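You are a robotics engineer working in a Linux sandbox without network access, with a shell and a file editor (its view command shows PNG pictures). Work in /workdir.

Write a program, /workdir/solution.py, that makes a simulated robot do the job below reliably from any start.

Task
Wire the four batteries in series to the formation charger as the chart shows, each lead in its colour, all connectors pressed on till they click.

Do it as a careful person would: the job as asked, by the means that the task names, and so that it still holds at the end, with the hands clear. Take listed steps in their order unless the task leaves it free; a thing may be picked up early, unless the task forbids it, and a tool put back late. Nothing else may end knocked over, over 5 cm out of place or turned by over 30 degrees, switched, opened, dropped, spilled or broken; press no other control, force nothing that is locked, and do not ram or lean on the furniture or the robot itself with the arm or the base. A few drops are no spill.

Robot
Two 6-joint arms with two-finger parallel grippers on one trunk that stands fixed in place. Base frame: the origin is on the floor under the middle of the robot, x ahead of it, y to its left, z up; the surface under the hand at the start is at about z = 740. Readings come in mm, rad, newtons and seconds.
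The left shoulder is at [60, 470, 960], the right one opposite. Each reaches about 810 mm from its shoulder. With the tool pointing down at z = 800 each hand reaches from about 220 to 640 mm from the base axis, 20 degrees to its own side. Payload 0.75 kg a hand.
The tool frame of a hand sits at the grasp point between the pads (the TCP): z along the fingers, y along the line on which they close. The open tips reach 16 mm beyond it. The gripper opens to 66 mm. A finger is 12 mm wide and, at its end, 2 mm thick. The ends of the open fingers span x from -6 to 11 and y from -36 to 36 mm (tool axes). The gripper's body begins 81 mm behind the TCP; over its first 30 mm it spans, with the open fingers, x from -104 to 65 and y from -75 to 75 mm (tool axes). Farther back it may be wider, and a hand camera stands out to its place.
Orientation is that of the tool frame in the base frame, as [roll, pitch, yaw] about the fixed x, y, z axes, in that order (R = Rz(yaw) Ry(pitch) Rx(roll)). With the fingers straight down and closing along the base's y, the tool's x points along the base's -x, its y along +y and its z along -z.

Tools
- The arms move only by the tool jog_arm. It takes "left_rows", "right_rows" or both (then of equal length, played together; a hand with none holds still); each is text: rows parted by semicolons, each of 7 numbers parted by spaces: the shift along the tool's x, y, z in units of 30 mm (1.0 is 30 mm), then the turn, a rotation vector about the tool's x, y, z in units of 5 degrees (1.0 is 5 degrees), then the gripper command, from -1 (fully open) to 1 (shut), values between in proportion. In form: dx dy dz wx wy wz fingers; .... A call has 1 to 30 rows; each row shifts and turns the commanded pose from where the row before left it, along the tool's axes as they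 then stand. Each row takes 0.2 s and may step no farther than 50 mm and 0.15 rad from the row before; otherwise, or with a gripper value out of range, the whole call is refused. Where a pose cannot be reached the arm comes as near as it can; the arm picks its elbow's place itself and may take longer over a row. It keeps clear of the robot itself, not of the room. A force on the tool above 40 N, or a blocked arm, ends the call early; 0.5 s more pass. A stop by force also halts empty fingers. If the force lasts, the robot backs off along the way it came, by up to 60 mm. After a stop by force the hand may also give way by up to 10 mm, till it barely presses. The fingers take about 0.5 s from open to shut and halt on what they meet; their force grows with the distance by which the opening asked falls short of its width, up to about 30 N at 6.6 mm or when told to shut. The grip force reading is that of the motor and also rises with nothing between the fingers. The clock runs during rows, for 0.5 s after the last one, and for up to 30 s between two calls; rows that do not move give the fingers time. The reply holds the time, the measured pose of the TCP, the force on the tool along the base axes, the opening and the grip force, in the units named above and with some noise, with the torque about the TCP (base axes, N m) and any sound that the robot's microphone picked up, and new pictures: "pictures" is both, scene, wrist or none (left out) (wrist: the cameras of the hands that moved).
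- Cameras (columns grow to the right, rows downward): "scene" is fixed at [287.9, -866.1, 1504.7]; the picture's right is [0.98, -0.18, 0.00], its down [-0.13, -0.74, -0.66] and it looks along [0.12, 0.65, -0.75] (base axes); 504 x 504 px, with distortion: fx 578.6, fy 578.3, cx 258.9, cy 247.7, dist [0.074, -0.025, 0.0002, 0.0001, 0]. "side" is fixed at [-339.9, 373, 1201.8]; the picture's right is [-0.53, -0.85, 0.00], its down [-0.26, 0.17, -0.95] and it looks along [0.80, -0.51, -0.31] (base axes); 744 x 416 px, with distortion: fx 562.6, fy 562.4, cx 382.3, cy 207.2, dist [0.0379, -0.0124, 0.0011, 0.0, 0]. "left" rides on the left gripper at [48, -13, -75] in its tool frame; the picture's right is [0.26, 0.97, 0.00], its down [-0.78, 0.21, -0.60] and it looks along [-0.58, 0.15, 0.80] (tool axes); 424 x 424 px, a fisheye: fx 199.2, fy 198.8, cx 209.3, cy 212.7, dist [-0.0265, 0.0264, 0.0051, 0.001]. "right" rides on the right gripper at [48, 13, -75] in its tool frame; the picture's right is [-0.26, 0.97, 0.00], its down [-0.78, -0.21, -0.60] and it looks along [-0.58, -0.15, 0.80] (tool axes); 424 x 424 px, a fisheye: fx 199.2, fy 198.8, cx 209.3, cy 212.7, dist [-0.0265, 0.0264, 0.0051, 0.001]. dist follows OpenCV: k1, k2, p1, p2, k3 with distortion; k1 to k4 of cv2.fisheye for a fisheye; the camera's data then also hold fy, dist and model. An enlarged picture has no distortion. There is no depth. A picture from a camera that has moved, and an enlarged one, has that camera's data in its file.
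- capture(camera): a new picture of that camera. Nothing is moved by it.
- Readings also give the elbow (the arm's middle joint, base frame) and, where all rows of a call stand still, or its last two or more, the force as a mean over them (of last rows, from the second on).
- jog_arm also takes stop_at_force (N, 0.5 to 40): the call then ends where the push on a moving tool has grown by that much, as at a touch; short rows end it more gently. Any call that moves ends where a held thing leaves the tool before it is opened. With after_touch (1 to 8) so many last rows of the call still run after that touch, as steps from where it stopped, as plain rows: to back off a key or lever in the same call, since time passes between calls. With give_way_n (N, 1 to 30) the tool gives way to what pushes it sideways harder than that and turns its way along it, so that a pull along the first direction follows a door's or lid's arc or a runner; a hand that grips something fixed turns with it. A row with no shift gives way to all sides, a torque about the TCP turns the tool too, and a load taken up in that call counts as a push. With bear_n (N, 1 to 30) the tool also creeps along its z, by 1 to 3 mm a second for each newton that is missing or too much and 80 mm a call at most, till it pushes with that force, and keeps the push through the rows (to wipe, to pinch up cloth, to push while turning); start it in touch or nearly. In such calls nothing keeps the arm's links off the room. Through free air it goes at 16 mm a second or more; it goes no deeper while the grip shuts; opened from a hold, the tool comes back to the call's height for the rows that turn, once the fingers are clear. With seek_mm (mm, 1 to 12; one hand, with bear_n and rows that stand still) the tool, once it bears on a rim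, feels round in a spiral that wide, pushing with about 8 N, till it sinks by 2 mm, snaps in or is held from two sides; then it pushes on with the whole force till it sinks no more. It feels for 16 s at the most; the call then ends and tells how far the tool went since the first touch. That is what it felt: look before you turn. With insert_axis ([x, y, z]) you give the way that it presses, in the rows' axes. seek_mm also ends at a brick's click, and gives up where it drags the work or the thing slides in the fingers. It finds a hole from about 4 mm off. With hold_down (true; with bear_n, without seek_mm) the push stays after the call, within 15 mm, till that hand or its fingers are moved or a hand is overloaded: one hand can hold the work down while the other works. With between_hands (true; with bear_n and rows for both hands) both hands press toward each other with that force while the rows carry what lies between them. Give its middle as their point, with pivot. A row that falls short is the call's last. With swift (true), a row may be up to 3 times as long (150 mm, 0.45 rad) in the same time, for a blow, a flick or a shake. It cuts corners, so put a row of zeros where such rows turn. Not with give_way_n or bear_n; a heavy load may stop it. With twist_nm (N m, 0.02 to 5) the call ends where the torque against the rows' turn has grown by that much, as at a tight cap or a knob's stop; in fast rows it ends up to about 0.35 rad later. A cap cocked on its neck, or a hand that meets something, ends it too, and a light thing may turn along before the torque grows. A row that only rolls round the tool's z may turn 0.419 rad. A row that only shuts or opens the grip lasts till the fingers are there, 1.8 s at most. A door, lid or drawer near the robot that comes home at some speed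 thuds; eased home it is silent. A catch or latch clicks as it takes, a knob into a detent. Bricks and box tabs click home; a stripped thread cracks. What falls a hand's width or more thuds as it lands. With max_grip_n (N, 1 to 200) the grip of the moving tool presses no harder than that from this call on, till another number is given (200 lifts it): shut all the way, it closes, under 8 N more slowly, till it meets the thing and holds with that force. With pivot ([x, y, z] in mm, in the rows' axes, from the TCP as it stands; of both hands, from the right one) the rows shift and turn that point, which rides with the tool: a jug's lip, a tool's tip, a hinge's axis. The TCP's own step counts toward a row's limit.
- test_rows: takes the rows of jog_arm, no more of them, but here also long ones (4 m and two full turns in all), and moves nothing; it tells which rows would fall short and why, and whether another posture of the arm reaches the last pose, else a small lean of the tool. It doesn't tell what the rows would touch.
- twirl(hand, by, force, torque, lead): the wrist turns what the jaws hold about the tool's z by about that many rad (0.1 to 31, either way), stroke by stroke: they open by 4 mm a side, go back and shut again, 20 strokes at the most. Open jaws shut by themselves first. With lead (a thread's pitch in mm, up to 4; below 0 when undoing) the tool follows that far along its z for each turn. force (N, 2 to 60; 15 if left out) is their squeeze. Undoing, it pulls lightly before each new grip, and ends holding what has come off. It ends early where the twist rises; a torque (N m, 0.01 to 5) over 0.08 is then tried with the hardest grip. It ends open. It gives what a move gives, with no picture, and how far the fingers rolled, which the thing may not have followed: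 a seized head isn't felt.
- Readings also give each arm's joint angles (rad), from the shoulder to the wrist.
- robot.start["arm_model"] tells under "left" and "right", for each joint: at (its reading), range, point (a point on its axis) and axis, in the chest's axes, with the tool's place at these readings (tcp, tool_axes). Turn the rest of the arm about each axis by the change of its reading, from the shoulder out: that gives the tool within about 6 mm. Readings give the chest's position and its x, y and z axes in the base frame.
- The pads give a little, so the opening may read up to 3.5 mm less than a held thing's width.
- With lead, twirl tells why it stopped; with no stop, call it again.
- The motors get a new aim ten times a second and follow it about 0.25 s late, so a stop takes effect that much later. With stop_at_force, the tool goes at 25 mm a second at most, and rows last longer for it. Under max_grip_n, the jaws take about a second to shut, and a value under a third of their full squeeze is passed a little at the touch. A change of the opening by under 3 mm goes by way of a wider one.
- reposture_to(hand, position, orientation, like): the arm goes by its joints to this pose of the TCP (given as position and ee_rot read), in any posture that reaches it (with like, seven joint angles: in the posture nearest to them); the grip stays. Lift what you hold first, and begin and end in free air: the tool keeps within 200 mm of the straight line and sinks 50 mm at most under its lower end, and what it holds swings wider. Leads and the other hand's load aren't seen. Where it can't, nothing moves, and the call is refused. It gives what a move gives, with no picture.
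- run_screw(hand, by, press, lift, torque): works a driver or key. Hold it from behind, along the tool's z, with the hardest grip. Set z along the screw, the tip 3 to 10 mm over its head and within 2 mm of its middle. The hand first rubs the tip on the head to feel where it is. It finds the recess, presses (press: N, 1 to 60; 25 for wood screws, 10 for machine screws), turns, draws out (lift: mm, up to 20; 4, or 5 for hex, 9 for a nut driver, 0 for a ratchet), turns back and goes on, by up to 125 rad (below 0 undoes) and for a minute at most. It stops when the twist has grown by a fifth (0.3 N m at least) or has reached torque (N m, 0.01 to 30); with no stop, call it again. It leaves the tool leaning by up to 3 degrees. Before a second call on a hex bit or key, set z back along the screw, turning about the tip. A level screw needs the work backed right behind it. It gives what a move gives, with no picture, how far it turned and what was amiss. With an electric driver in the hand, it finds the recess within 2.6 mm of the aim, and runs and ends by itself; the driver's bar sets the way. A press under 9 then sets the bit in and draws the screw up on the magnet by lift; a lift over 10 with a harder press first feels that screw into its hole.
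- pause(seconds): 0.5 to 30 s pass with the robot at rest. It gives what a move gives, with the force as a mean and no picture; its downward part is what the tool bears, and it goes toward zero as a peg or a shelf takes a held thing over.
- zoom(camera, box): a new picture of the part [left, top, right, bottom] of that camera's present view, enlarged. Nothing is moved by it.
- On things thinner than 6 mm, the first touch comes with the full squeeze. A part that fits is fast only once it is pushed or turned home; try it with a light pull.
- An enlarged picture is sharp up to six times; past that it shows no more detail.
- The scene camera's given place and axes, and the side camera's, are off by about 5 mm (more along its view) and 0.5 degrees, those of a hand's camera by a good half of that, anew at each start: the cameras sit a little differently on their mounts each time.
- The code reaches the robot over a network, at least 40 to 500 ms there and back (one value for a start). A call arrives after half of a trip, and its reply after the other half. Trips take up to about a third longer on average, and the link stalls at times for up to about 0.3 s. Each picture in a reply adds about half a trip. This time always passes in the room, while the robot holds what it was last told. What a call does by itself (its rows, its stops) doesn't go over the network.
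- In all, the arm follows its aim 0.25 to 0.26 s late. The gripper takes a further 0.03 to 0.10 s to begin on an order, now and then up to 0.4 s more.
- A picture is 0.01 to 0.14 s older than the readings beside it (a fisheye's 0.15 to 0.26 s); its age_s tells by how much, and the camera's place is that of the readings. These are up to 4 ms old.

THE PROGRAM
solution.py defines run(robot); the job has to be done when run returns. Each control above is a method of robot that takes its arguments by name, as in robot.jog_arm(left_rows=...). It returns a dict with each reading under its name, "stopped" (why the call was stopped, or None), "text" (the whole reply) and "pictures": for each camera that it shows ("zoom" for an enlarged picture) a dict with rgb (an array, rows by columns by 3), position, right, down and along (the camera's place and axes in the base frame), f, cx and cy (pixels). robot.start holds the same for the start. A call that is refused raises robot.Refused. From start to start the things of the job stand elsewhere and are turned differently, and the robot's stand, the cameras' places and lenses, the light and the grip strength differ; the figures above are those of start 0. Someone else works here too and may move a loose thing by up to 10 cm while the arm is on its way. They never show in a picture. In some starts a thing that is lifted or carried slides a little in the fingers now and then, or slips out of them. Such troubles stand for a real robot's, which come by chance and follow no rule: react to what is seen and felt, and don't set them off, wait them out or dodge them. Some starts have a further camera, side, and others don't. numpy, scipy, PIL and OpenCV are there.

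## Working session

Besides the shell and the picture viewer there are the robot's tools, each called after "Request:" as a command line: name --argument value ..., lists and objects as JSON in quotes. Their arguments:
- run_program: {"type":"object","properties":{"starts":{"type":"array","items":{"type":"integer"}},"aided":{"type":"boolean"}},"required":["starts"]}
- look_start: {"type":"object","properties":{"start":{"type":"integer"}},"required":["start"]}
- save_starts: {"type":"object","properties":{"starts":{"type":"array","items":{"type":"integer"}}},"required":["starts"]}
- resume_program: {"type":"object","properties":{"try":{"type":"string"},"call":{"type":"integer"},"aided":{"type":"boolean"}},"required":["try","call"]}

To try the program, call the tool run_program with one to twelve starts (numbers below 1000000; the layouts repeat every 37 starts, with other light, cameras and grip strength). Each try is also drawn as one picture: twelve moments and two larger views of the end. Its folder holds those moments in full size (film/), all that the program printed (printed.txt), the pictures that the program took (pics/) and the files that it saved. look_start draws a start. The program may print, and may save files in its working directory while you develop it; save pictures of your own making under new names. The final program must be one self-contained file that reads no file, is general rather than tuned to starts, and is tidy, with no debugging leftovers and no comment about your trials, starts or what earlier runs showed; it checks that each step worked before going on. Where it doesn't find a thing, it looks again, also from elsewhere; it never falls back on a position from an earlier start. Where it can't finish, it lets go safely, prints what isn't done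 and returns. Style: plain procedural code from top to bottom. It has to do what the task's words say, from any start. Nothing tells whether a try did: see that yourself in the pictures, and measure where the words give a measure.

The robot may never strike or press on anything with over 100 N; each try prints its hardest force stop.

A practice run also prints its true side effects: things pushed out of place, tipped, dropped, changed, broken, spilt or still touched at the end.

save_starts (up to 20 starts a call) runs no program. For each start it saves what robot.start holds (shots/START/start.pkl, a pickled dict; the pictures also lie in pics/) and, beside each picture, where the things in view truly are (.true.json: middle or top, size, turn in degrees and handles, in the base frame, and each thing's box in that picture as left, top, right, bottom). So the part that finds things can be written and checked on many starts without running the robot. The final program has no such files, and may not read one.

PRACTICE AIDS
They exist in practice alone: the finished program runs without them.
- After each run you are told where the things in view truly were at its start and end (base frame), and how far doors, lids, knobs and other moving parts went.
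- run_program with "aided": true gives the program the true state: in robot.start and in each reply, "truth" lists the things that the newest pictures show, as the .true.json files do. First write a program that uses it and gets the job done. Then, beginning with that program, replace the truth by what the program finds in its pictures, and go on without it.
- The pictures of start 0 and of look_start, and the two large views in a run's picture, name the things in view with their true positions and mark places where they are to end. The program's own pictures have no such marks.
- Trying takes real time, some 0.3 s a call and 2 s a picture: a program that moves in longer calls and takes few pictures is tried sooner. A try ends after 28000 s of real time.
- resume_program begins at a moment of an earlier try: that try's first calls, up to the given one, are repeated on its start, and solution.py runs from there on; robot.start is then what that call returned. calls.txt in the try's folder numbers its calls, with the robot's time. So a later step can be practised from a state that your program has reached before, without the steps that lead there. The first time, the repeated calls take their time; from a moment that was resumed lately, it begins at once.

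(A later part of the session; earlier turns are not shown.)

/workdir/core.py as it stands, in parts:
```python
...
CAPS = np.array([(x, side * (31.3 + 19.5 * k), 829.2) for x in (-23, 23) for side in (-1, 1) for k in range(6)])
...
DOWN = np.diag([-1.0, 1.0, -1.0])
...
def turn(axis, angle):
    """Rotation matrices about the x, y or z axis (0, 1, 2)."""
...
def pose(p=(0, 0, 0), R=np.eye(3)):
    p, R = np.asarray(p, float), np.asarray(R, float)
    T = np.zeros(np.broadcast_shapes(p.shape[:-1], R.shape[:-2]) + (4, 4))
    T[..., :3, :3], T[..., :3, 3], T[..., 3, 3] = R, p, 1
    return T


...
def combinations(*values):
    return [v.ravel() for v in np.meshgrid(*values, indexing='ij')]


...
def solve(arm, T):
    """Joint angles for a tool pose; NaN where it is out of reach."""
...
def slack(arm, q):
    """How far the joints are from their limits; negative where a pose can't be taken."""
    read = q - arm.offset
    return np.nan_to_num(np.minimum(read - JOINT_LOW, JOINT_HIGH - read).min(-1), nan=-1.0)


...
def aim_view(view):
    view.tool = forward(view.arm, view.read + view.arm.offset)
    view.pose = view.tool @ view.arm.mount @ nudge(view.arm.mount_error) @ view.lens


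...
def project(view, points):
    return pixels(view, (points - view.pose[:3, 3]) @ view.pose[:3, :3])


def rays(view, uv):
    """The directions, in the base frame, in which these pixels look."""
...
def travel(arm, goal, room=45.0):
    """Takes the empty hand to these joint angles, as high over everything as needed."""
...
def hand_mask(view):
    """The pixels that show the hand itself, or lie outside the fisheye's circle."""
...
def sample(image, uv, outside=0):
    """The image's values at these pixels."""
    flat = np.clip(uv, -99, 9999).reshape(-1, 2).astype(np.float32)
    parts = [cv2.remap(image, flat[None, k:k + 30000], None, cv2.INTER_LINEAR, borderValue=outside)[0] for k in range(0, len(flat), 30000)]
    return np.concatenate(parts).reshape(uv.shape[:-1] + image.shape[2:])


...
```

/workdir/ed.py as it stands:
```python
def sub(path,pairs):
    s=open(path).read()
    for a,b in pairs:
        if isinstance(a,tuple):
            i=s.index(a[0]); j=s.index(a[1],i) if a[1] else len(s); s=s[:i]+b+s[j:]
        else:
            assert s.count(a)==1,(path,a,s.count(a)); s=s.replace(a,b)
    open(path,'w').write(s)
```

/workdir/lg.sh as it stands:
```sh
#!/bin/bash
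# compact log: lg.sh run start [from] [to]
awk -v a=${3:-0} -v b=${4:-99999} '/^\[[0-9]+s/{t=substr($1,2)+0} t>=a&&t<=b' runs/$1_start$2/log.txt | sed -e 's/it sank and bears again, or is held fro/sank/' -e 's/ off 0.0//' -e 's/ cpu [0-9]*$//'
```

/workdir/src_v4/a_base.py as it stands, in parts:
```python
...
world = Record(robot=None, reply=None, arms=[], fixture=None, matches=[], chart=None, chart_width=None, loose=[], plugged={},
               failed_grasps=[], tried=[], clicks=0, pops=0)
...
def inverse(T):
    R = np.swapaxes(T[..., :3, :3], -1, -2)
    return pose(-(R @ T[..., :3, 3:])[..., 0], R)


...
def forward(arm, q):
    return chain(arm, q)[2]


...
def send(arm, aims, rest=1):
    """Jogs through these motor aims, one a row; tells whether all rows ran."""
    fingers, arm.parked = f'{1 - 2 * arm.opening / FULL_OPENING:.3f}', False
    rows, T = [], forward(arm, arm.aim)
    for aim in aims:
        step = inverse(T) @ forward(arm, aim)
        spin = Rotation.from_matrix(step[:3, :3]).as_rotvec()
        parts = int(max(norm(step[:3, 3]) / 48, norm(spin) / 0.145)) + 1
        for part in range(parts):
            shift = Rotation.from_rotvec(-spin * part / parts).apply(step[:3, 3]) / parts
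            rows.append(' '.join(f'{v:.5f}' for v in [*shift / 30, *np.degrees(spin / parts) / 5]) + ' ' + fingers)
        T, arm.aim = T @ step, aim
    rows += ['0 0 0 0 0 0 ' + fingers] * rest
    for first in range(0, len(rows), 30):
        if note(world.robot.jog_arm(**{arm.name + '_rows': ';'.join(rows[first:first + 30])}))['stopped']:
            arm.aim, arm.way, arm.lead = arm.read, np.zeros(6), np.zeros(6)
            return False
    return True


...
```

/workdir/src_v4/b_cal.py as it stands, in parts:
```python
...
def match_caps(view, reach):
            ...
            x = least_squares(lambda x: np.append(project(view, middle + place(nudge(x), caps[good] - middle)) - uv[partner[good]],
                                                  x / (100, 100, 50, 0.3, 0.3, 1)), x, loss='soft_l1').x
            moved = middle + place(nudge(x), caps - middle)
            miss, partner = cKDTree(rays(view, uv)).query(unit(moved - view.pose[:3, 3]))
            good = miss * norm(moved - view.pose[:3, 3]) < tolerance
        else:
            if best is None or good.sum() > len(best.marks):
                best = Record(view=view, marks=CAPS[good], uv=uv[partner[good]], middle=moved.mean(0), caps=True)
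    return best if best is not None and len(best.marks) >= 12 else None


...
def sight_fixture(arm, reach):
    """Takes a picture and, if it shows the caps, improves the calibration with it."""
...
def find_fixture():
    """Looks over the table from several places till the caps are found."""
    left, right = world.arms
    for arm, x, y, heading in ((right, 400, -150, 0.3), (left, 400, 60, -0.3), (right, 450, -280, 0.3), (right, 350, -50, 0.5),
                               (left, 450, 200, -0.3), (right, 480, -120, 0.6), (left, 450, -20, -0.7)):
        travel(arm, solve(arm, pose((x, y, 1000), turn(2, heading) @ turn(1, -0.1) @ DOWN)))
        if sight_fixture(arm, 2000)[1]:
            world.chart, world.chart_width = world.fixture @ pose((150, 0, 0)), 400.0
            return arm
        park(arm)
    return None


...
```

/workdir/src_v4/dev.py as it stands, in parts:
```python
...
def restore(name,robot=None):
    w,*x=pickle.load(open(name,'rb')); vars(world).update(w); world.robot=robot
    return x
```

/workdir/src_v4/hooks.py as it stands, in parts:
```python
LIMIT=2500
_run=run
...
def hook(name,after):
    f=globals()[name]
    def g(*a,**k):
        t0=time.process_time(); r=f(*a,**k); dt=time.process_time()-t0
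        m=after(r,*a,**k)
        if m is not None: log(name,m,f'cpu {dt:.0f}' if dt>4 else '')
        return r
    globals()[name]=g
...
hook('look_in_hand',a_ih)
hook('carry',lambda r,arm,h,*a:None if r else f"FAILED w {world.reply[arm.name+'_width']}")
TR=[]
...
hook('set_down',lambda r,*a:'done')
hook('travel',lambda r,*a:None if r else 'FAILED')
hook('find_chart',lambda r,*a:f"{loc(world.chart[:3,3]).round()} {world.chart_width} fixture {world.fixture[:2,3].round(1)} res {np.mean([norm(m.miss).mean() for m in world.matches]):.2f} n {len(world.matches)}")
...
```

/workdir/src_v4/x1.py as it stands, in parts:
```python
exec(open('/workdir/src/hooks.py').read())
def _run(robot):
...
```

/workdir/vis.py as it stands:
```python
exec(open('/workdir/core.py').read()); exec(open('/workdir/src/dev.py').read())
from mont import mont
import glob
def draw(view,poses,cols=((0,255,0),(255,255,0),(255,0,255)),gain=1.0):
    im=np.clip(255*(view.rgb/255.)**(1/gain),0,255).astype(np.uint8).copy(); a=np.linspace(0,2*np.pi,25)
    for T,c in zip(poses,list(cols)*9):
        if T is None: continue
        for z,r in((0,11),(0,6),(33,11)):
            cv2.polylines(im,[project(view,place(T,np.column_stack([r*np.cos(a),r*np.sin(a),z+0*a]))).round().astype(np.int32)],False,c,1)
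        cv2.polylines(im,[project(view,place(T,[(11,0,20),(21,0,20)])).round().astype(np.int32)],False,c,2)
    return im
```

```bash
cd /workdir && tail -n 32 runs/024_start42/log.txt | grep -v '^ *\^' | cut -c1-200; ./lg.sh 024 64 | cut -c1-180 | head -70; ls -la --time-style=full-iso runs/024_start53/ runs/024_start64/log.txt| head -20
```

```text
    ~~~~~~~^^^^^^
  File "solution.py", line 1613, in advance
    deliver(link, option, held, (connector.partner or connector).middle)
    ~~~~~~~^^^^^^^^^^^^^^^^^^^^^^^^^^^^^^^^^^^^^^^^^^^^^^^^^^^^^^^^^^^^^
  File "solution.py", line 1588, in deliver
    if lay(arm, held, link, option.post, source, option.anchor):
       ~~~^^^^^^^^^^^^^^^^^^^^^^^^^^^^^^^^^^^^^^^^^^^^^^^^^^^^^
  File "solution.py", line 1734, in g
    t0=time.process_time(); r=f(*a,**k); dt=time.process_time()-t0
                              ~^^^^^^^^
  File "solution.py", line 1473, in lay
    return carry(arm, held, forward(arm, q), None, vias=[shifted_to(source, height), shifted_to(spot, height)])
  File "solution.py", line 1734, in g
    t0=time.process_time(); r=f(*a,**k); dt=time.process_time()-t0
                              ~^^^^^^^^
  File "solution.py", line 1369, in carry
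    return best is not None and best[2] > -2 and follow(arm, best[1], 20.0, rest=2) and holds(arm)
                                                 ~~~~~~^^^^^^^^^^^^^^^^^^^^^^^^^^^^
  File "solution.py", line 249, in follow
    if not send(arm, aims, rest):
           ~~~~^^^^^^^^^^^^^^^^^
  File "solution.py", line 1805, in send
    r=_send(arm,aims,rest)
  File "solution.py", line 216, in send
    spin = Rotation.from_matrix(step[:3, :3]).as_rotvec()
           ~~~~~~~~~~~~~~~~~~~~^^^^^^^^^^^^^^
  File "scipy/spatial/transform/_rotation.pyx", line 1143, in scipy.spatial.transform._rotation.Rotation.from_matrix
ValueError: Non-positive determinant (left-handed or null coordinate frame) in rotation matrix 0: [[  40189.39 -109863.51   -6974.83]
 [-110718.97  302666.33   19215.16]
 [  -1260.41    3445.52     218.74]].

[366s #157] END 0 clicked; cpu 90
[190s #75] find_chart [240. 240.   0.] 235.0 fixture [ 526.8 -156. ] res 0.38 n 39 
[239s #96] observe blue
      blu (90.0,360.8,779.5) tilt 91 top@91 boot@-179/30 flaw 0.74 -> (array([ 65., 362.]), 99.0, False)
      blu (64.5,362.4,825.7) tilt 34 top@-179 boot@-126/-22 flaw 0.87 -> (array([ 90., 361.]), 99.0, False)
      bla (-82.8,172.5,755.8) tilt 109 top@-1 boot@93/-12 flaw 0.38 -> None
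      bla (-152.8,-109.0,760.1) tilt 9 top@-76 boot@155/6 flaw 0.40 -> None
[312s #116] observe blue
      blu (36.8,368.7,751.2) tilt 87 top@84 boot@173/-22 flaw 1.01 -> (array([ 23., 368.]), 99.0, True)
      blu (22.7,368.1,794.7) tilt 12 top@-136 boot@-20/5 flaw 1.35 -> (array([ 37., 369.]), 99.0, True)
      bla (-83.0,172.1,755.8) tilt 109 top@0 boot@93/-7 flaw 0.37 -> None
      bla (-152.8,-109.3,760.2) tilt 9 top@-78 boot@155/6 flaw 0.42 -> None
      red (-149.7,476.1,757.0) tilt 3 top@-51 boot@17/-1 flaw 0.22 -> None
[312s #116] best_option 0.88+1.90 left [ 23. 368.] charger- lean 35 s 8.0 around 128  anchor [  7. 385.] 
[349s #123] examine False (22.7,368.1,794.7) tilt 12 top@-136 boot@-20/5 flaw 1.35 views 3 | true [ 53. 511. 756.] err [ -30.3 -142.9   38.7] tilt 0 yaw 128.0 
[365s #133] observe blue
      blu (91.2,451.3,777.9) tilt 65 top@-78 boot@-159/-18 flaw 0.60 -> (array([ 57., 415.]), 99.0, False)
      blu (56.6,415.0,754.0) tilt 100 top@-107 boot@165/13 flaw 0.83 -> (array([ 91., 451.]), 99.0, False)
[365s #133] best_option 1.69+2.05 left [ 91. 451.] charger- lean -51 s 30.2 around 120  anchor [  7. 385.] 
[391s #139] examine False (91.2,451.3,777.9) tilt 65 top@-78 boot@-159/-18 flaw 0.60 views 3 | true [ 53. 511. 756.] err [ 38.2 -59.7  21.9] tilt 0 yaw 128.0 
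[407s #149] observe blue
      blu (33.9,467.2,752.8) tilt 83 top@-52 boot@-136/-41 flaw 0.64 -> (array([ 54., 469.]), 99.0, False)
      blu (54.3,468.8,720.1) tilt 112 top@-127 boot@136/-15 flaw 0.75 -> (array([ 34., 467.]), 99.0, False)
[407s #149] best_option 1.74+2.15 left [ 34. 467.] charger- lean 63 s 8.0 around -128  anchor [  7. 385.] 
[431s #155] resume lead [-60.  20.  34.  -7.  15. -72.] q [ 0.38  0.44  1.76  0.24  0.45 -1.15] 
[431s #156] examine False (33.9,467.2,752.8) tilt 83 top@-52 boot@-136/-41 flaw 0.64 views 3 | true [ 53. 511. 756.] err [-19.1 -43.8  -3.2] tilt 0 yaw 128.0 
[492s #187] observe blue
      blu (106.9,-459.5,748.2) tilt 90 top@-16 boot@-106/7 flaw 0.68 -> (array([-86., 348.]), 99.0, False)
      blu (-85.8,348.2,805.6) tilt 26 top@121 boot@-17/20 flaw 1.58 -> (array([ 107., -459.]), 99.0, False)
      bla (52.9,-179.5,755.4) tilt 0 top@165 boot@135/-0 flaw 0.10 -> (array([-152., -112.]), 1.2, False)
      bla (-151.3,-223.5,756.3) tilt 1 top@30 boot@-4/-1 flaw 0.20 -> (array([  15., -341.]), 1.2, False)
      bla (-33.3,170.0,756.2) tilt 110 top@5 boot@32/68 flaw 0.26 -> (array([ 50., 169.]), 36.2, False)
      bla (-152.4,-112.3,757.5) tilt 4 top@92 boot@158/-2 flaw 0.29 -> (array([  53., -179.]), 1.2, False)
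      bla (49.7,169.1,757.8) tilt 62 top@-6 boot@39/-53 flaw 0.36 -> (array([-33., 170.]), 36.2, False)
      bla (14.6,-340.7,747.9) tilt 173 top@-98 boot@-84/7 flaw 0.44 -> (array([-151., -223.]), 1.2, False)
      red (-150.7,475.7,758.0) tilt 4 top@-8 boot@17/-3 flaw 0.47 -> None
[492s #187] best_option 0.41+2.84 left [-86. 348.] charger- lean 24 s 11.0 around 15  anchor [  7. 385.] 
[536s #194] examine False (-85.8,348.2,805.6) tilt 26 top@121 boot@-17/20 flaw 1.58 views 3 | true [-151.  467.  756.] err [  65.2 -118.8   49.6] tilt 0 yaw 15.0 
[598s #225] observe blue
      blu (105.4,-459.3,749.1) tilt 90 top@170 boot@80/37 flaw 0.88 -> (array([-63., 354.]), 99.0, False)
      blu (-62.9,353.5,801.7) tilt 15 top@4 boot@-21/-14 flaw 1.19 -> (array([ 105., -459.]), 99.0, False)
      bla (53.1,-179.4,755.4) tilt 0 top@-156 boot@135/-0 flaw 0.09 -> (array([-151., -223.]), 33.8, False)
      bla (-151.3,-223.5,756.2) tilt 1 top@34 boot@-4/-1 flaw 0.21 -> (array([  53., -179.]), 33.8, False)
      bla (-33.0,170.0,756.4) tilt 111 top@6 boot@3/69 flaw 0.21 -> (array([-153., -112.]), 33.8, False)
      bla (-152.6,-112.2,757.6) tilt 4 top@93 boot@158/-2 flaw 0.32 -> (array([-33., 170.]), 33.8, False)
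      bla (-91.1,170.3,756.5) tilt 0 top@-24 boot@-119/0 flaw 0.42 -> (array([ 50., 169.]), 46.5, True)
      bla (50.2,169.5,758.6) tilt 55 top@-7 boot@37/-45 flaw 0.45 -> (array([-91., 170.]), 46.5, True)
[598s #225] best_option 0.66+3.61 left [-63. 354.] charger- lean -24 s 11.0 around -30  anchor [  7. 385.] 
[641s #232] examine False (-62.9,353.5,801.7) tilt 15 top@4 boot@-21/-14 flaw 1.19 views 3 | true [-151.  467.  756.] err [  88.1 -113.5   45.7] tilt 0 yaw 15.0 
[681s #251] observe blue
      blu (70.7,357.8,823.7) tilt 43 top@149 boot@44/14 flaw 1.04 -> (array([-29., 474.]), 99.0, False)
      blu (-28.5,474.1,725.2) tilt 16 top@-138 boot@47/16 flaw 1.26 -> (array([ 71., 358.]), 99.0, False)
      bla (-85.2,169.8,760.0) tilt 31 top@-129 boot@130/7 flaw 0.43 -> (array([ 84., 172.]), 7.3, True)
      bla (42.2,172.3,760.3) tilt 34 top@-168 boot@7/34 flaw 0.57 -> None
      bla (83.7,171.5,759.4) tilt 18 top@-2 boot@-170/18 flaw 0.65 -> (array([-85., 170.]), 7.3, True)
[681s #251] best_option 0.48+4.16 left [ 71. 358.] charger- lean 24 s 11.0 around 7  anchor [  7. 385.] 
[711s #258] examine False (70.7,357.8,823.7) tilt 43 top@149 boot@44/14 flaw 1.04 views 3 | true [ 53. 511. 756.] err [  17.7 -153.2   67.7] tilt 0 yaw 128.0 
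[729s #268] observe blue
      blu (91.5,407.9,790.5) tilt 69 top@89 boot@164/-34 flaw 0.60 -> (array([ 91., 455.]), 99.0, False)
      blu (90.7,455.0,760.8) tilt 25 top@87 boot@75/-24 flaw 0.79 -> (array([ 91., 408.]), 99.0, False)
      red (-150.0,476.3,756.8) tilt 1 top@37 boot@15/-1 flaw 0.14 -> None
[729s #268] best_option 0.74+1.99 left [ 91. 408.] charger- lean 44 s 8.0 around 128  anchor [  7. 385.] 
[754s #274] examine False (91.5,407.9,790.5) tilt 69 top@89 boot@164/-34 flaw 0.60 views 3 | true [ 53. 511. 756.] err [  38.5 -103.1   34.5] tilt 0 yaw 128.0 
[817s #305] observe blue
      blu (105.6,-459.3,748.8) tilt 90 top@170 boot@80/37 flaw 0.68 -> (array([-69., 354.]), 99.0, False)
      blu (-69.1,353.7,801.1) tilt 23 top@5 boot@121/10 flaw 1.32 -> (array([ 106., -459.]), 99.0, False)
      bla (53.0,-179.4,755.5) tilt 0 top@176 boot@135/-0 flaw 0.11 -> (array([-151., -223.]), 31.9, False)
      bla (-32.8,169.7,756.4) tilt 111 top@7 boot@28/68 flaw 0.18 -> (array([-153., -113.]), 18.7, False)
      bla (-151.4,-223.3,756.3) tilt 2 top@32 boot@-4/-1 flaw 0.23 -> (array([  53., -179.]), 31.9, False)
      bla (-152.6,-112.6,757.2) tilt 3 top@86 boot@157/-1 flaw 0.30 -> (array([-33., 170.]), 18.7, False)
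      bla (49.6,169.4,757.8) tilt 119 top@1 boot@14/60 flaw 0.42 -> (array([-90., 171.]), 18.7, True)
-rw-r--r-- 1 agent agent 14257 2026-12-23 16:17:58.967919394 +0000 runs/024_start64/log.txt

runs/024_start53/:
total 13936
drwxr-xr-x  4 agent agent    4096 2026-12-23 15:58:59.951970546 +0000 .
drwxr-xr-x 90 agent agent    4096 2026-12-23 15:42:43.264996915 +0000 ..
-rw-r--r--  1 agent agent 2715168 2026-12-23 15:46:09.771213256 +0000 0066_find_blue.pkl
-rw-r--r--  1 agent agent 2715168 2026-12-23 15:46:09.776202594 +0000 0066_find_red.pkl
-rw-r--r--  1 agent agent 2715488 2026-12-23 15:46:52.905586809 +0000 0076_find_blue.pkl
-rw-r--r--  1 agent agent 2719610 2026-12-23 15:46:54.708296398 +0000 0076_find_red.pkl
-rw-r--r--  1 agent agent 1642543 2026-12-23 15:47:35.321634975 +0000 0082_exam.pkl
-rw-r--r--  1 agent agent  562521 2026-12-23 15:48:09.380582094 +0000 0086_last.pkl
-rw-r--r--  1 agent agent    1710 1970-01-01 00:00:00.000000000 +0000 calls.txt
drwxr-xr-x  2 agent agent    4096 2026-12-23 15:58:59.935970547 +0000 film
-rw-r--r--  1 agent agent 1065762 1970-01-01 00:00:00.000000000 +0000 film.png
-rw-r--r--  1 agent agent    1388 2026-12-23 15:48:21.110434658 +0000 log.txt
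drwxr-xr-x  2 agent agent    4096 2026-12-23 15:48:08.849164228 +0000 pics
-rw-r--r--  1 agent agent       0 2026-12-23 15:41:37.921681392 +0000 printed.txt
-rw-r--r--  1 agent agent   96722 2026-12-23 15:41:37.364417190 +0000 solution.py
```

```bash
cd /workdir && python3 - <<'E'
from ed import sub
sub('src/a_base.py',[
("""    rows, T = [], forward(arm, arm.aim)
    for aim in aims:
        step = inverse(T) @ forward(arm, aim)
""","""    rows = []
    for aim in aims:
        step = inverse(forward(arm, arm.aim)) @ forward(arm, aim)
"""),("        T, arm.aim = T @ step, aim\n","        arm.aim = aim\n")])
sub('src/b_cal.py',[("len(best.marks) >= 12 else None","len(best.marks) >= (16 if world.fixture is None else 12) else None")])
sub('src/hooks.py',[("hook('carry',lambda r,arm,h,*a:","hook('carry',lambda r,arm,h,*a,**k:"),("hook('travel',lambda r,*a:","hook('sight_fixture',lambda r,arm,reach:f'{arm.name} {len(world.matches[-1].marks) if r[1] else 0}' if reach>100 else None)\nhook('travel',lambda r,*a,**k:"),("LIMIT=2500","LIMIT=620")])
E
./build.sh; ls runs/024_start64/pics | head -5; cat runs/024_start64/pics/$(ls runs/024_start64/pics | grep json | head -1) | head -c 600; python3 - <<'E'
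import glob,cv2,numpy as np
ims=[cv2.imread(sorted(glob.glob(f'/workdir/runs/024_start{s}/pics/*.png'))[k]) for s,k in ((64,0),(64,1),(41,0))]
print([i.shape for i in ims]); cv2.imwrite('/workdir/view/a.png',np.hstack([cv2.resize(i,(424,424)) for i in ims]))
E
```

```text
000_left.json
000_left.png
000_right.json
000_right.png
000_scene.json
{"position": [283.5, 109.6, 1116.6], "right": [-0.2503, 0.9681, 0.0133], "down": [0.7835, 0.1945, 0.5902], "along": [0.5688, 0.1582, -0.8071], "f": 199.2, "cx": 209.3, "cy": 212.7, "fy": 198.8, "dist": [-0.0265, 0.0264, 0.0051, 0.001], "model": "fisheye", "age_s": 0.185}[(424, 424, 3), (424, 424, 3), (424, 424, 3)]
```

View /workdir/view/a.png

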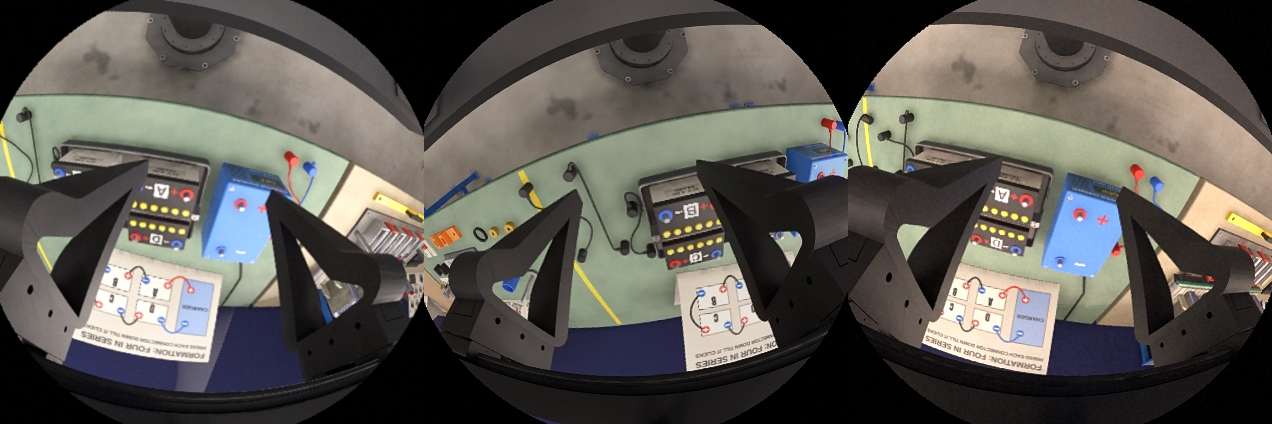

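```bash
cd /workdir && cat > r10.py <<'E'
exec(open('vis.py').read())
V,T=restore(sorted(glob.glob('runs/024_start53/*find*'))[0])
left,right=world.arms; rng=np.random.default_rng(0)
proto={a.name:[v for v in V if v.arm.name==a.name] for a in world.arms}; pv=(proto['left']+proto['right'])[0]
L=((right, 400, -150, 0.3), (left, 400, 60, -0.3), (right, 450, -280, 0.3), (right, 350, -50, 0.5),(left, 450, 200, -0.3), (right, 480, -120, 0.6), (left, 450, -20, -0.7))
for x0 in(425,475,525):
  for y0 in(0,-50,-100,-150,-200):
    out=[]
    for arm,x,y,h in L:
        q=solve(arm,pose((x,y,1000),turn(2,h)@turn(1,-.1)@DOWN)); n=[]
        for k in range(8):
            arm.offset=rng.normal(size=6)*.025; v=Record(**vars(pv)); v.arm=arm; v.read=q; v.width=66; v.lens=np.eye(4); aim_view(v)
            uv=project(v,CAPS+(x0,y0,0)); n.append(((sample(cv2.dilate(hand_mask(v),np.ones((7,7))),uv,255)<20)&(-rays(v,uv)[:,2]>.45)).sum())
        out.append(f'{min(n):2d}-{max(n):2d}')
    print(x0,y0,out)
E
python3 r10.py
```

```text
425 0 ['15-24', '18-24', ' 8-15', '15-20', '13-24', '18-24', ' 0- 0']
425 -50 ['16-24', '14-24', '14-20', '18-23', '12-20', '19-24', ' 0- 0']
425 -100 ['18-24', '11-24', '18-22', '22-24', ' 6-14', '20-24', ' 0- 0']
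425 -150 ['19-24', ' 7-24', '22-24', '23-24', ' 0-10', '18-23', ' 0- 0']
425 -200 ['22-24', ' 6-21', '24-24', '20-24', ' 1-10', '14-22', ' 0- 0']
475 0 [' 9-15', '12-20', ' 8-16', '15-19', ' 6-24', '12-24', ' 0- 0']
475 -50 ['11-14', '11-18', ' 9-24', '17-21', ' 8-19', '14-24', ' 0- 0']
475 -100 ['12-20', ' 7-18', '14-24', '20-24', ' 6-20', '18-24', ' 0- 0']
475 -150 ['16-24', ' 2-23', '15-24', '20-24', ' 6-14', '22-24', ' 0- 0']
475 -200 ['19-24', ' 0-16', ' 9-24', '16-23', ' 3-10', '20-23', ' 0- 0']
525 0 [' 6-13', '13-18', ' 0-12', '16-20', ' 4-15', '10-14', ' 0- 0']
525 -50 ['11-13', '12-16', ' 0-13', '14-19', ' 0-12', '13-19', ' 0- 0']
525 -100 ['13-16', ' 9-12', ' 3-17', '14-20', ' 0-10', '16-22', ' 0- 0']
525 -150 ['13-19', ' 1- 8', ' 9-24', '16-22', ' 0-10', '23-24', ' 0- 0']
525 -200 ['14-20', ' 0- 6', '12-16', '15-20', ' 0-10', '23-24', ' 0- 0']
```

```bash
cd /workdir && cat > r11.py <<'E'
exec(open('vis.py').read())
V,T=restore(sorted(glob.glob('runs/024_start53/*find*'))[0])
left,right=world.arms; rng=np.random.default_rng(0); pv=V[0]; res=[]
FX=np.array([(x0,y0,0) for x0 in(425,475,525) for y0 in(0,-50,-100,-150,-200)])
for arm in world.arms:
  v=Record(**vars(pv)); v.arm=arm; v.width=66; v.lens=np.eye(4); v.read=arm.read; aim_view(v); M=cv2.dilate(hand_mask(v),np.ones((7,7))); OFF=rng.normal(size=(6,6))*.025
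  for x,y,z,h,t in zip(*combinations([400,440,480],[-200,-150,-100,-50,0,50],[1000,1040],[-.6,-.3,0,.3,.6],[.1,.3,.5,.7])):
    arm.offset=np.zeros(6); q=solve(arm,pose((x,y,z),turn(2,h)@turn(1,-t)@DOWN))
    if not slack(arm,q)>.1 or abs(q[3])>1: continue
    n=[]
    for o in OFF:
        arm.offset=o; v.read=q; aim_view(v); P=CAPS+FX[:,None]; uv=project(v,P)
        n.append(((sample(M,uv,255)<20)&(-rays(v,uv)[...,2]>.6)).sum(1))
    n=np.min(n,0); res.append((np.minimum(n,21).mean(),arm.name,x,y,z,h,t,n))
res.sort(key=lambda r:-r[0])
for r in res[:8]+[r for r in res if r[1]=='left'][:5]: print(*r)
E
python3 r11.py
```

```text
20.933333333333334 right 440 -50 1040 0.0 0.3 [20 23 24 24 24 24 24 24 24 23 23 23 21 22 21]
20.6 right 400 -100 1040 0.3 0.5 [24 24 24 21 18 24 24 24 24 24 18 21 23 24 23]
20.6 right 440 -100 1040 0.0 0.3 [16 20 23 24 24 22 24 24 24 24 23 23 23 21 23]
20.533333333333335 right 400 -100 1040 0.0 0.5 [16 20 23 24 24 22 24 24 24 24 24 24 24 24 20]
20.533333333333335 right 440 -100 1040 0.3 0.3 [23 24 24 22 19 24 24 24 24 24 18 19 22 24 24]
20.466666666666665 right 400 -150 1040 0.3 0.5 [21 24 24 24 21 22 24 24 24 24 16 18 21 23 24]
20.333333333333332 right 400 -100 1040 0.0 0.3 [21 24 24 24 24 24 24 24 24 24 20 18 20 19 18]
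20.333333333333332 right 400 -50 1040 0.0 0.5 [20 23 24 24 21 24 24 24 23 19 24 24 24 20 15]
19.4 left 400 -50 1040 -0.6 0.5 [13 16 20 22 23 19 22 24 23 19 23 24 24 20 16]
18.866666666666667 left 400 0 1040 -0.6 0.5 [16 20 23 23 18 22 24 23 19 15 24 24 20 16 12]
18.133333333333333 left 400 -50 1000 -0.6 0.5 [14 16 21 23 17 19 23 23 19 14 22 23 20 15 12]
17.6 left 400 -50 1000 -0.3 0.5 [16 15 16 16 10 24 24 24 21 16 21 23 21 15 13]
17.6 left 400 0 1040 -0.6 0.3 [23 23 20 18 16 24 22 18 13 11 24 22 18 13 11]
```

```bash
cd /workdir && python3 - <<'E'
from ed import sub
sub('src/b_cal.py',[(("    for arm, x, y, heading in ((right","        if sight_fixture(arm, 2000)"),
'''    for arm, x, y, heading, tilt in ((right, 440, -50, 0.0, 0.3), (right, 400, -100, 0.3, 0.5), (left, 400, -50, -0.6, 0.5), (right, 400, -150, 0.3, 0.1),
                                     (left, 400, 60, -0.3, 0.1), (right, 450, -280, 0.3, 0.3), (left, 450, 200, -0.3, 0.3)):
        travel(arm, solve(arm, pose((x, y, 1035), turn(2, heading) @ turn(1, -tilt) @ DOWN)))
''')])
E
./build.sh
```

```text
(no output)
```

Request:
run_program --starts '[64,53]' --aided true

```text
start 64: the program ran to its end; ended at 620 s after 260 calls; force stops 0; side effects: form plug0a is still touched; picture: runs/025_start64/film.png
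truly, at the start (base frame, mm): red lead middle [482.0, 379.0, 749.0]; red connector middle [374.0, 317.0, 756.0], turned 15.0 degrees; red connector middle [578.0, 361.0, 756.0], turned 128.0 degrees; black lead middle [462.0, -256.0, 756.0]; black connector middle [373.0, -274.0, 756.0], turned 160.0 degrees; black connector middle [579.0, -229.0, 756.0], turned -98.0 degrees; black lead middle [516.0, -187.0, 760.0]; black connector middle [607.0, -172.0, 756.0], turned -94.0 degrees; black connector middle [482.0, -184.0, 756.0], turned -169.0 degrees; black lead middle [478.0, -328.0, 749.0]; black connector middle [374.0, -383.0, 756.0], turned -4.0 degrees; black connector middle [579.0, -339.0, 756.0], turned 135.0 degrees; blue lead middle [476.0, 389.0, 761.0]; blue connector middle [383.0, 372.0, 756.0], turned 177.0 degrees; blue connector middle [589.0, 416.0, 756.0], turned -92.0 degrees
truly, at the end (base frame, mm): red lead middle [407.0, 288.0, 788.0]; red connector middle [463.0, 220.0, 847.0], turned 111.0 degrees; red connector middle [429.0, 375.0, 751.0], turned -109.0 degrees; black lead middle [462.0, -256.0, 756.0]; black connector middle [373.0, -274.0, 756.0], turned 160.0 degrees; black connector middle [579.0, -229.0, 756.0], turned -98.0 degrees; black lead middle [516.0, -187.0, 760.0]; black connector middle [607.0, -172.0, 756.0], turned -94.0 degrees; black connector middle [482.0, -184.0, 756.0], turned -169.0 degrees; black lead middle [478.0, -328.0, 749.0]; black connector middle [374.0, -383.0, 756.0], turned -4.0 degrees; black connector middle [579.0, -339.0, 756.0], turned 135.0 degrees; blue lead middle [562.0, 186.0, 845.0]; blue connector middle [587.0, 219.0, 848.0], turned 69.0 degrees; blue connector middle [587.0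, 126.0, 848.0], turned 169.0 degrees; knurled thumb nut middle [450.0, -490.0, 750.0], turned -90.0 degrees

start 53: the program ran to its end; ended at 626 s after 259 calls; force stops 0; side effects: none; picture: runs/025_start53/film.png
truly, at the start (base frame, mm): red lead middle [528.0, 145.0, 781.0]; red connector middle [577.0, 246.0, 756.0], turned -150.0 degrees; red connector middle [579.0, 84.0, 756.0], turned -172.0 degrees; black lead middle [581.0, -39.0, 773.0]; black connector middle [561.0, 34.0, 756.0], turned -120.0 degrees; black connector middle [573.0, -47.0, 756.0], turned 30.0 degrees; black lead middle [395.0, -270.0, 752.0]; black connector middle [284.0, -329.0, 756.0], turned 67.0 degrees; black connector middle [489.0, -285.0, 756.0], turned 74.0 degrees; black lead middle [525.0, -414.0, 783.0]; black connector middle [546.0, -434.0, 756.0], turned -123.0 degrees; black connector middle [520.0, -397.0, 756.0], turned 22.0 degrees; blue lead middle [386.0, 394.0, 752.0]; blue connector middle [284.0, 371.0, 756.0], turned 93.0 degrees; blue connector middle [489.0, 416.0, 756.0], turned -90.0 degrees; wiring chart middle [743.0, 64.0, 873.0], turned -90.0 degrees
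truly, at the end (base frame, mm): red lead middle [281.0, 102.0, 838.0]; red connector middle [253.0, 78.0, 751.0], turned 97.0 degrees; red connector middle [362.0, 123.0, 848.0], turned -133.0 degrees; black lead middle [581.0, -39.0, 773.0]; black connector middle [561.0, 34.0, 756.0], turned -120.0 degrees; black connector middle [573.0, -47.0, 756.0], turned 30.0 degrees; black lead middle [395.0, -270.0, 752.0]; black connector middle [284.0, -329.0, 756.0], turned 67.0 degrees; black connector middle [489.0, -285.0, 756.0], turned 74.0 degrees; black lead middle [525.0, -414.0, 783.0]; black connector middle [546.0, -434.0, 756.0], turned -123.0 degrees; black connector middle [520.0, -397.0, 756.0], turned 22.0 degrees; blue lead middle [537.0, 182.0, 833.0]; blue connector middle [487.0, 220.0, 847.0], turned 68.0 degrees; blue connector middle [487.0, 124.0, 847.0], turned -8.0 degrees; drive cone middle [440.0, -500.0, 754.0], turned -90.0 degrees
```

```bash
cd /workdir; for s in 64 53; do echo == $s; ./lg.sh 025 $s | cut -c1-230 | grep -v '^      [brl][el][adu] '; done
```

```text
== 64
[11s #6] sight_fixture right 24 
[140s #57] find_chart [240.  80.   0.] 235.0 fixture [526.2   4.6] res 0.27 n 35 
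[164s #68] observe blue
[191s #78] observe blue
[191s #78] best_option 0.20+2.16 left [-143.  372.] charger- lean 0 s 11.0 around 23  anchor [-13. 375.] 
[215s #84] examine True (-142.6,371.2,755.0) tilt 0 top@86 boot@176/0 flaw 0.09 views 3 | true [-142.  372.  756.] err [-0.6 -0.8 -1. ] tilt 0 yaw 177.0 
[215s #84] best_option 1.15+2.16 left [-143.  371.] charger- lean 12 s 30.2 around 142  anchor [-13. 375.] 
[230s #89] last_look [ 0.   0.5 -0.1] 
[241s #96] grip 0 -> 20.6 
[241s #96] take lean 12 s 28.2 off 1.0 around 142 q [ 0.33  0.45  1.99 -0.09  0.89 -0.32] 
[253s #99] lay True from [ 63. 415.] to [-13. 375.] root at [-11. 374. 978.] 
[272s #105] lower_on_post charger-  q [ 0.51  0.9   0.68 -0.21  1.52 -1.7 ] (62.3,219.8,876.8) tilt 0 top@129 boot@91/-0 | true [ 63. 221. 879.] err [-0.7 -1.2 -2.2] tilt 1 yaw 71.0
      (2.2,-0.1,855.5)(-0.4,-0.1,848.9)(-0.6,0.2,846.0) END [ -0.6  -1.5 829.2] CLICK  sank[' [-0.4, -0.1, -6.8]']
[276s #107] plug charger- CLICKED 
[291s #117] observe blue
[291s #117] best_option 3.78+0.00 left [ -5. 371.] D- lean 90 s 8.0 around -112 MOVE anchor [ 62. 220.] 
[316s #123] examine True (-5.2,371.9,749.2) tilt 90 top@-70 boot@-160/-12 flaw 0.05 views 3 | true [ -5. 372. 751.] err [-0.2 -0.1 -1.8] tilt 90 yaw -160.0 
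[316s #123] best_option 5.84+0.00 left [ -5. 372.] D- lean 90 s 8.0 around -105 MOVE anchor [ 62. 220.] 
[326s #127] last_look [-0.4 -0.5  0.1] 
[337s #134] grip 0 -> 20.7 
[337s #134] take lean 90 s 8.4 off 1.8 around -105 q [0.17 0.7  1.56 0.04 0.92 2.07] 
[339s #135] resting_poses (-13.0,365.0,753.1) tilt 90 top@90 boot@-0/-15 
[363s #142] set_down done 
[376s #152] observe blue
[376s #152] best_option 2.69+0.00 left [ -2. 366.] D- lean 51 s 30.2 around -90  anchor [ 62. 220.] 
[398s #158] examine True (-2.0,365.7,749.4) tilt 90 top@64 boot@-26/8 flaw 0.06 views 3 | true [ -1. 367. 751.] err [-1.  -1.3 -1.6] tilt 90 yaw -27.0 
[398s #158] best_option 3.72+0.00 left [ -2. 366.] D- lean 44 s 30.2 around -83  anchor [ 62. 220.] 
[415s #163] last_look [ 0.3 -0.4  0.5] 
[425s #170] grip 0 -> 21.1 
[425s #170] take lean 43 s 30.2 off 0.8 around -83 q [-0.09  1.03  1.13  0.68  1.5  -2.36] 
[454s #179] lower_on_post D-  q [0.35 0.87 0.91 0.76 1.17 1.69] (63.4,127.4,879.0) tilt 0 top@-136 boot@173/-0 | true [ 65. 126. 880.] err [-1.6  1.4 -1. ] tilt 8 yaw 172.0
      (1.9,0.2,853.8)(0.4,-0.7,848.7)(0.7,-0.2,848.1) END [ -0.5  -0.3 833.7]   sank[' [-3.5, 1.4, -8.7]']
[461s #184] bear_down D-  (-0.2,-0.4,833.9|2)(-0.2,-0.4,833.6|6)(-0.5,0.5,833.6|4)(-0.6,1.0,833.5|6)(-0.6,1.7,833.7)
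[481s #197] bear_down D-  (-0.2,11.5,843.1|4)(-0.5,12.6,842.8|8)(0.4,14.5,839.0|16*)(0.7,14.0,839.4)
[483s #198] press_top D-  (0.2,-4.2,900.6|-1)(-0.9,1.1,878.6)(-1.3,-0.9,878.6)(1.3,-0.0,877.7)(0.9,-1.5,877.6)(2.9,-2.6,868.9)(1.1,-0.5,868.4|4)(0.9,0.6,868.0|8)(1.9,2.4,864.2|16*)(2.1,1.9,864.6)(3.0,1.3,912.2)
[483s #198] plug D- CLICKED 
[502s #208] observe red
[502s #208] best_option 0.17+0.91 left [-151.  317.] charger+ lean 0 s 11.0 around -22  anchor [-103.  385.]
[526s #214] examine True (-151.3,316.5,754.6) tilt 0 top@138 boot@15/0 flaw 0.05 views 3 | true [-151.  317.  756.] err [-0.3 -0.5 -1.4] tilt 0 yaw 15.0 
[526s #214] best_option 0.17+0.91 left [-151.  317.] charger+ lean 0 s 11.0 around -173  anchor [-103.  385.] 
[540s #218] last_look [ 0.2 -0.5 -0.4] 
[548s #223] grip 0 -> 21.1 
[548s #223] take lean -0 s 11.1 off 0.4 around -172 q [ 0.44  0.42  2.12  0.04  0.61 -2.34] 
[562s #226] lay True from [ 54. 343.] to [-103.  385.] root at [-102.  387.  976.] 
[579s #232] lower_on_post charger+  q [ 0.56  0.49  1.46 -0.    1.18 -0.49] (-62.7,217.9,876.6) tilt 0 top@-131 boot@112/0 | true [-62. 218. 879.] err [-0.7 -0.1 -2.4] tilt 0 yaw 112.0
      (1.2,-1.4,856.3)(-0.5,0.6,846.6)(0.3,-0.3,846.3) END [  1.   -3.1 832. ]   sank[' [-2.0, -0.3, -8.1]']
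[585s #237] bear_down charger+  (1.0,-3.0,832.3|-1)(1.0,-3.0,832.2|2)(1.0,-3.0,831.8|9)(1.1,-3.0,831.6|12)(1.0,-3.0,831.7)
[607s #251] bear_down charger+  (1.9,0.4,861.0|11)(0.3,1.2,860.6|10)(0.6,1.9,860.3|19)(2.6,4.9,859.0|23)(2.9,9.8,856.7|29)(3.1,10.1,856.3|33)(2.8,10.3,856.6)
[608s #252] press_top charger+  (-0.1,-0.1,900.2|2)(-0.2,-0.2,883.7)(-0.1,-0.1,877.0)(1.6,0.6,868.7)(1.7,0.6,868.8|11)(0.1,1.5,868.4|10)(0.4,2.1,868.1|19)(2.4,5.1,866.8|23)(2.7,10.0,864.5|29)(2.9,10.3,864.1|33)(2.6,10.5,864.4)(0.9
[620s #260] bear_down charger+  (-0.3,-0.8,858.0|11)(-0.1,-1.0,857.5|15)(-5.1,-2.9,854.1|21*)(-5.4,-2.8,854.3)
Traceback (most recent call last):
  File "solution.py", line 1826, in run
    try: _run(Rb(robot))
         ~~~~^^^^^^^^^^^
  File "solution.py", line 1673, in run
    wire(link)
    ~~~~^^^^^^
  File "solution.py", line 1641, in wire
    advance(link)
    ~~~~~~~^^^^^^
  File "solution.py", line 1613, in advance
    deliver(link, option, held, (connector.partner or connector).middle)
    ~~~~~~~^^^^^^^^^^^^^^^^^^^^^^^^^^^^^^^^^^^^^^^^^^^^^^^^^^^^^^^^^^^^^
  File "solution.py", line 1590, in deliver
    (plug if option.direct else set_down)(arm, held, link, option.post, anchor)
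    ~~~~~~~~~~~~~~~~~~~~~~~~~~~~~~~~~~~~~^^^^^^^^^^^^^^^^^^^^^^^^^^^^^^^^^^^^^^
  File "solution.py", line 1734, in g
    t0=time.process_time(); r=f(*a,**k); dt=time.process_time()-t0
                              ~^^^^^^^^
  File "solution.py", line 1495, in plug
    press_top(arm, post)
    ~~~~~~~~~^^^^^^^^^^^
  File "solution.py", line 1795, in g
    try: r=f(arm,*a)
           ~^^^^^^^^
  File "solution.py", line 1439, in press_top
    glide(arm, shifted(tool(arm), 45 * UP), 12)
    ~~~~~^^^^^^^^^^^^^^^^^^^^^^^^^^^^^^^^^^^^^^
  File "solution.py", line 273, in glide
    return follow(arm, path, speed, rest, force)
  File "solution.py", line 249, in follow
    if not send(arm, aims, rest):
           ~~~~^^^^^^^^^^^^^^^^^
  File "solution.py", line 1787, in send
    r=s0(arm,aims,rest); e=loc((tool(arm)@held)[:3,3] if name!='press_top' else place(tool(arm),(2.9,0,16)))-(*POSTS[post],0); f=world.reply.get(arm.name+'_mean force')
  File "solution.py", line 1805, in send
    r=_send(arm,aims,rest)
  File "solution.py", line 224, in send
    if note(world.robot.jog_arm(**{arm.name + '_rows': ';'.join(rows[first:first + 30])}))['stopped']:
            ~~~~~~~~~~~~~~~~~~~^^^^^^^^^^^^^^^^^^^^^^^^^^^^^^^^^^^^^^^^^^^^^^^^^^^^^^^^^^
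  File "solution.py", line 1817, in f
    if world.reply and world.reply['time']>LIMIT: raise TimeoutError
                                                  ^^^^^^^^^^^^^^^^^^
TimeoutError

[620s #260] END 2 clicked;
== 53
[11s #6] sight_fixture right 24 
[132s #55] find_chart [224.  70.   0.] 235.0 fixture [426.6   2.3] res 0.25 n 35 
[148s #65] observe blue
[171s #75] observe red
[171s #75] best_option 0.37+2.03 left [152. 246.] charger+ lean 0 s 11.0 around -22  anchor [-43. 415.]
[196s #81] examine True (151.9,246.0,755.7) tilt 1 top@104 boot@-149/0 flaw 0.05 views 3 | true [152. 246. 756.] err [-0.1 -0.  -0.3] tilt 0 yaw -150.0 
[196s #81] best_option 0.38+2.03 left [152. 246.] charger+ lean 0 s 11.0 around -22  anchor [-43. 415.] 
[210s #85] last_look [ 0.1 -0.1 -0.5] 
[220s #92] grip 0 -> 21.0 
[220s #92] take lean -0 s 11.5 off 1.0 around -22 q [ 0.4   1.    0.94  0.02  1.22 -2.59] 
[239s #96] lay True from [151.  88.] to [-43. 415.] root at [-43. 417. 975.] 
[260s #102] lower_on_post charger+  q [ 0.69  0.26  1.85 -0.    1.04  1.99] (-62.5,216.9,875.7) tilt 0 top@100 boot@97/-0 | true [-63. 216. 877.] err [ 0.5  0.9 -1.3] tilt 2 yaw 94.0
      (-0.1,-0.5,854.2)(1.3,-1.4,850.0)(0.3,0.7,845.9) END [  0.1   1.2 830.1] CLICK  sank[' [-0.4, 0.2, -5.9]']
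[266s #105] plug charger+ CLICKED 
[279s #115] observe red
[279s #115] best_option 2.25+0.00 left [-62. 435.] A+ lean 51 s 11.0 around 7  anchor [-62. 220.] 
[300s #121] examine True (-62.0,434.3,750.5) tilt 91 top@-169 boot@-85/77 flaw 0.07 views 3 | true [-61. 432. 751.] err [-1.   2.3 -0.5] tilt 90 yaw -81.0 
[300s #121] best_option 3.36+0.00 left [-62. 434.] A+ lean 70 s 11.0 around -0  anchor [-62. 220.]
[312s #125] last_look [0.2 1.8 0.1] 
[320s #131] grip 0 -> 21.3 
[320s #131] take lean 70 s 9.0 off 0.2 around 0 q [ 0.34  0.33  2.44 -1.17  0.4   1.6 ] 
[322s #133] !! jog_arm None pop
[356s #139] lower_on_post A+  q [ 1.24  0.87  1.31 -1.05  1.73 -0.81] (-55.6,124.3,880.5) tilt 3 top@175 boot@-135/-2 | true [-57. 123. 880.] err [1.4 1.3 0.5] tilt 8 yaw -133.0
      (1.2,0.1,853.4)(-0.1,-1.4,849.7)(-0.1,-0.7,846.1) END [  0.6   0.2 832.4] CLICK  sank[' [0.2, 0.3, -5.5]']
[361s #142] plug A+ CLICKED 
[382s #151] check_posts ['charger+', 'A+'] 
[403s #162] observe blue
[403s #162] best_option 0.18+1.54 left [-141.  371.] charger- lean -12 s 11.0 around 158  anchor [ 97. 385.]
[425s #168] examine True (-142.0,370.6,755.9) tilt 1 top@-75 boot@93/1 flaw 0.05 views 3 | true [-141.  371.  756.] err [-1.  -0.4 -0.1] tilt 0 yaw 93.0 
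[425s #168] best_option 0.20+1.55 left [-142.  371.] charger- lean 0 s 11.0 around 165  anchor [ 97. 385.] 
[438s #172] last_look [ 0.3  0.3 -0.3] 
[449s #180] grip 0 -> 20.7 
[449s #180] take lean -0 s 10.3 off 0.4 around 165 q [ 0.43  0.23  2.51 -0.    0.39 -1.36] 
[457s #182] lay True from [ 63. 416.] to [ 97. 385.] root at [ 95. 391. 978.] 
[473s #188] lower_on_post charger-  q [ 0.54  0.56  1.34 -0.    1.23 -1.69] (63.9,216.8,880.0) tilt 1 top@164 boot@68/0 | true [ 64. 217. 881.] err [-0.1 -0.2 -1. ] tilt 1 yaw 68.0
      (0.3,-0.1,853.0)(2.1,-0.3,849.5)(1.2,-0.4,847.7) END [  0.4   0.1 832.9]   sank[' [0.4, -0.1, -4.9]']
[479s #193] bear_down charger-  (0.1,-0.0,833.0|-1)(0.2,0.0,832.8|5)(0.4,0.0,832.7|11)(0.2,0.1,828.8|11*)(0.3,0.0,828.7)
[485s #196] plug charger- CLICKED 
[498s #206] observe blue
[498s #206] best_option 1.89+0.00 left [108. 404.] D- lean -63 s 30.2 around 68  anchor [ 62. 220.] 
[512s #212] examine True (107.8,403.8,751.2) tilt 90 top@32 boot@-58/-20 flaw 0.05 views 3 | true [109. 404. 751.] err [-1.2 -0.2  0.2] tilt 90 yaw -59.0 
[512s #212] best_option 2.86+0.00 left [108. 404.] D- lean -51 s 5.5 around 60  anchor [ 62. 220.] 
[525s #216] last_look [-0.2  0.2 -0.2] 
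[534s #222] grip 0 -> 21.0 
[534s #222] take lean -51 s 5.4 off 0.1 around 60 q [-0.04  1.09  0.93  0.43  1.66  0.37] 
[557s #230] lower_on_post D-  q [ 0.96  1.    0.8  -0.87  1.66  1.96] (65.9,124.1,881.6) tilt 2 top@-175 boot@-7/2 | true [ 66. 125. 882.] err [-0.1 -0.9 -0.4] tilt 2 yaw -8.0
      (0.2,1.8,853.4)(-0.2,0.2,850.1)(-0.1,0.2,847.6) END [  0.2  -0.3 834.6]   sank[' [-1.9, 2.5, -7.8]']
[563s #235] bear_down D-  (0.0,-0.1,834.8|4)(0.1,-0.1,834.7|7)(0.0,-0.3,831.4|12)(0.0,-0.4,831.4|15)(-0.1,-0.4,831.5)
[578s #244] bear_down D-  (-5.4,-1.4,863.0|10*)(-5.2,-1.5,862.8)
[580s #245] press_top D-  (-1.3,-0.7,898.1|0)(-1.0,1.3,881.2)(0.2,-0.4,876.4)(-0.2,-0.7,864.7)(-1.6,0.2,863.2|10*)(-1.3,0.1,863.0)(-1.7,0.4,909.9)
[580s #245] plug D- CLICKED 
[603s #258] observe black
[603s #258] best_option 0.31+4.93 right [  63. -285.] C- lean 12 s 11.0 around -15  anchor [  57. -215.]
Traceback (most recent call last):
  File "solution.py", line 1826, in run
    try: _run(Rb(robot))
         ~~~~^^^^^^^^^^^
  File "solution.py", line 1673, in run
    wire(link)
    ~~~~^^^^^^
  File "solution.py", line 1641, in wire
    advance(link)
    ~~~~~~~^^^^^^
  File "solution.py", line 1607, in advance
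    option = best_option(link, [connector]) if examine(option.arm, connector) else None
                                               ~~~~~~~^^^^^^^^^^^^^^^^^^^^^^^
  File "solution.py", line 1734, in g
    t0=time.process_time(); r=f(*a,**k); dt=time.process_time()-t0
                              ~^^^^^^^^
  File "solution.py", line 997, in examine
    views += inspect(arm, connector)
             ~~~~~~~^^^^^^^^^^^^^^^^
  File "solution.py", line 1734, in g
    t0=time.process_time(); r=f(*a,**k); dt=time.process_time()-t0
                              ~^^^^^^^^
  File "solution.py", line 973, in inspect
    views.append(close_up(arm, target, 48))
                 ~~~~~~~~^^^^^^^^^^^^^^^^^
  File "solution.py", line 1734, in g
    t0=time.process_time(); r=f(*a,**k); dt=time.process_time()-t0
                              ~^^^^^^^^
  File "solution.py", line 334, in close_up
    return classify(picture_of(arm, world.robot.zoom(camera=arm.name, box=box)['pictures']['zoom']))
                                    ~~~~~~~~~~~~~~~~^^^^^^^^^^^^^^^^^^^^^^^^^^
  File "solution.py", line 1817, in f
    if world.reply and world.reply['time']>LIMIT: raise TimeoutError
                                                  ^^^^^^^^^^^^^^^^^^
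TimeoutError

[626s #259] END 4 clicked;
```

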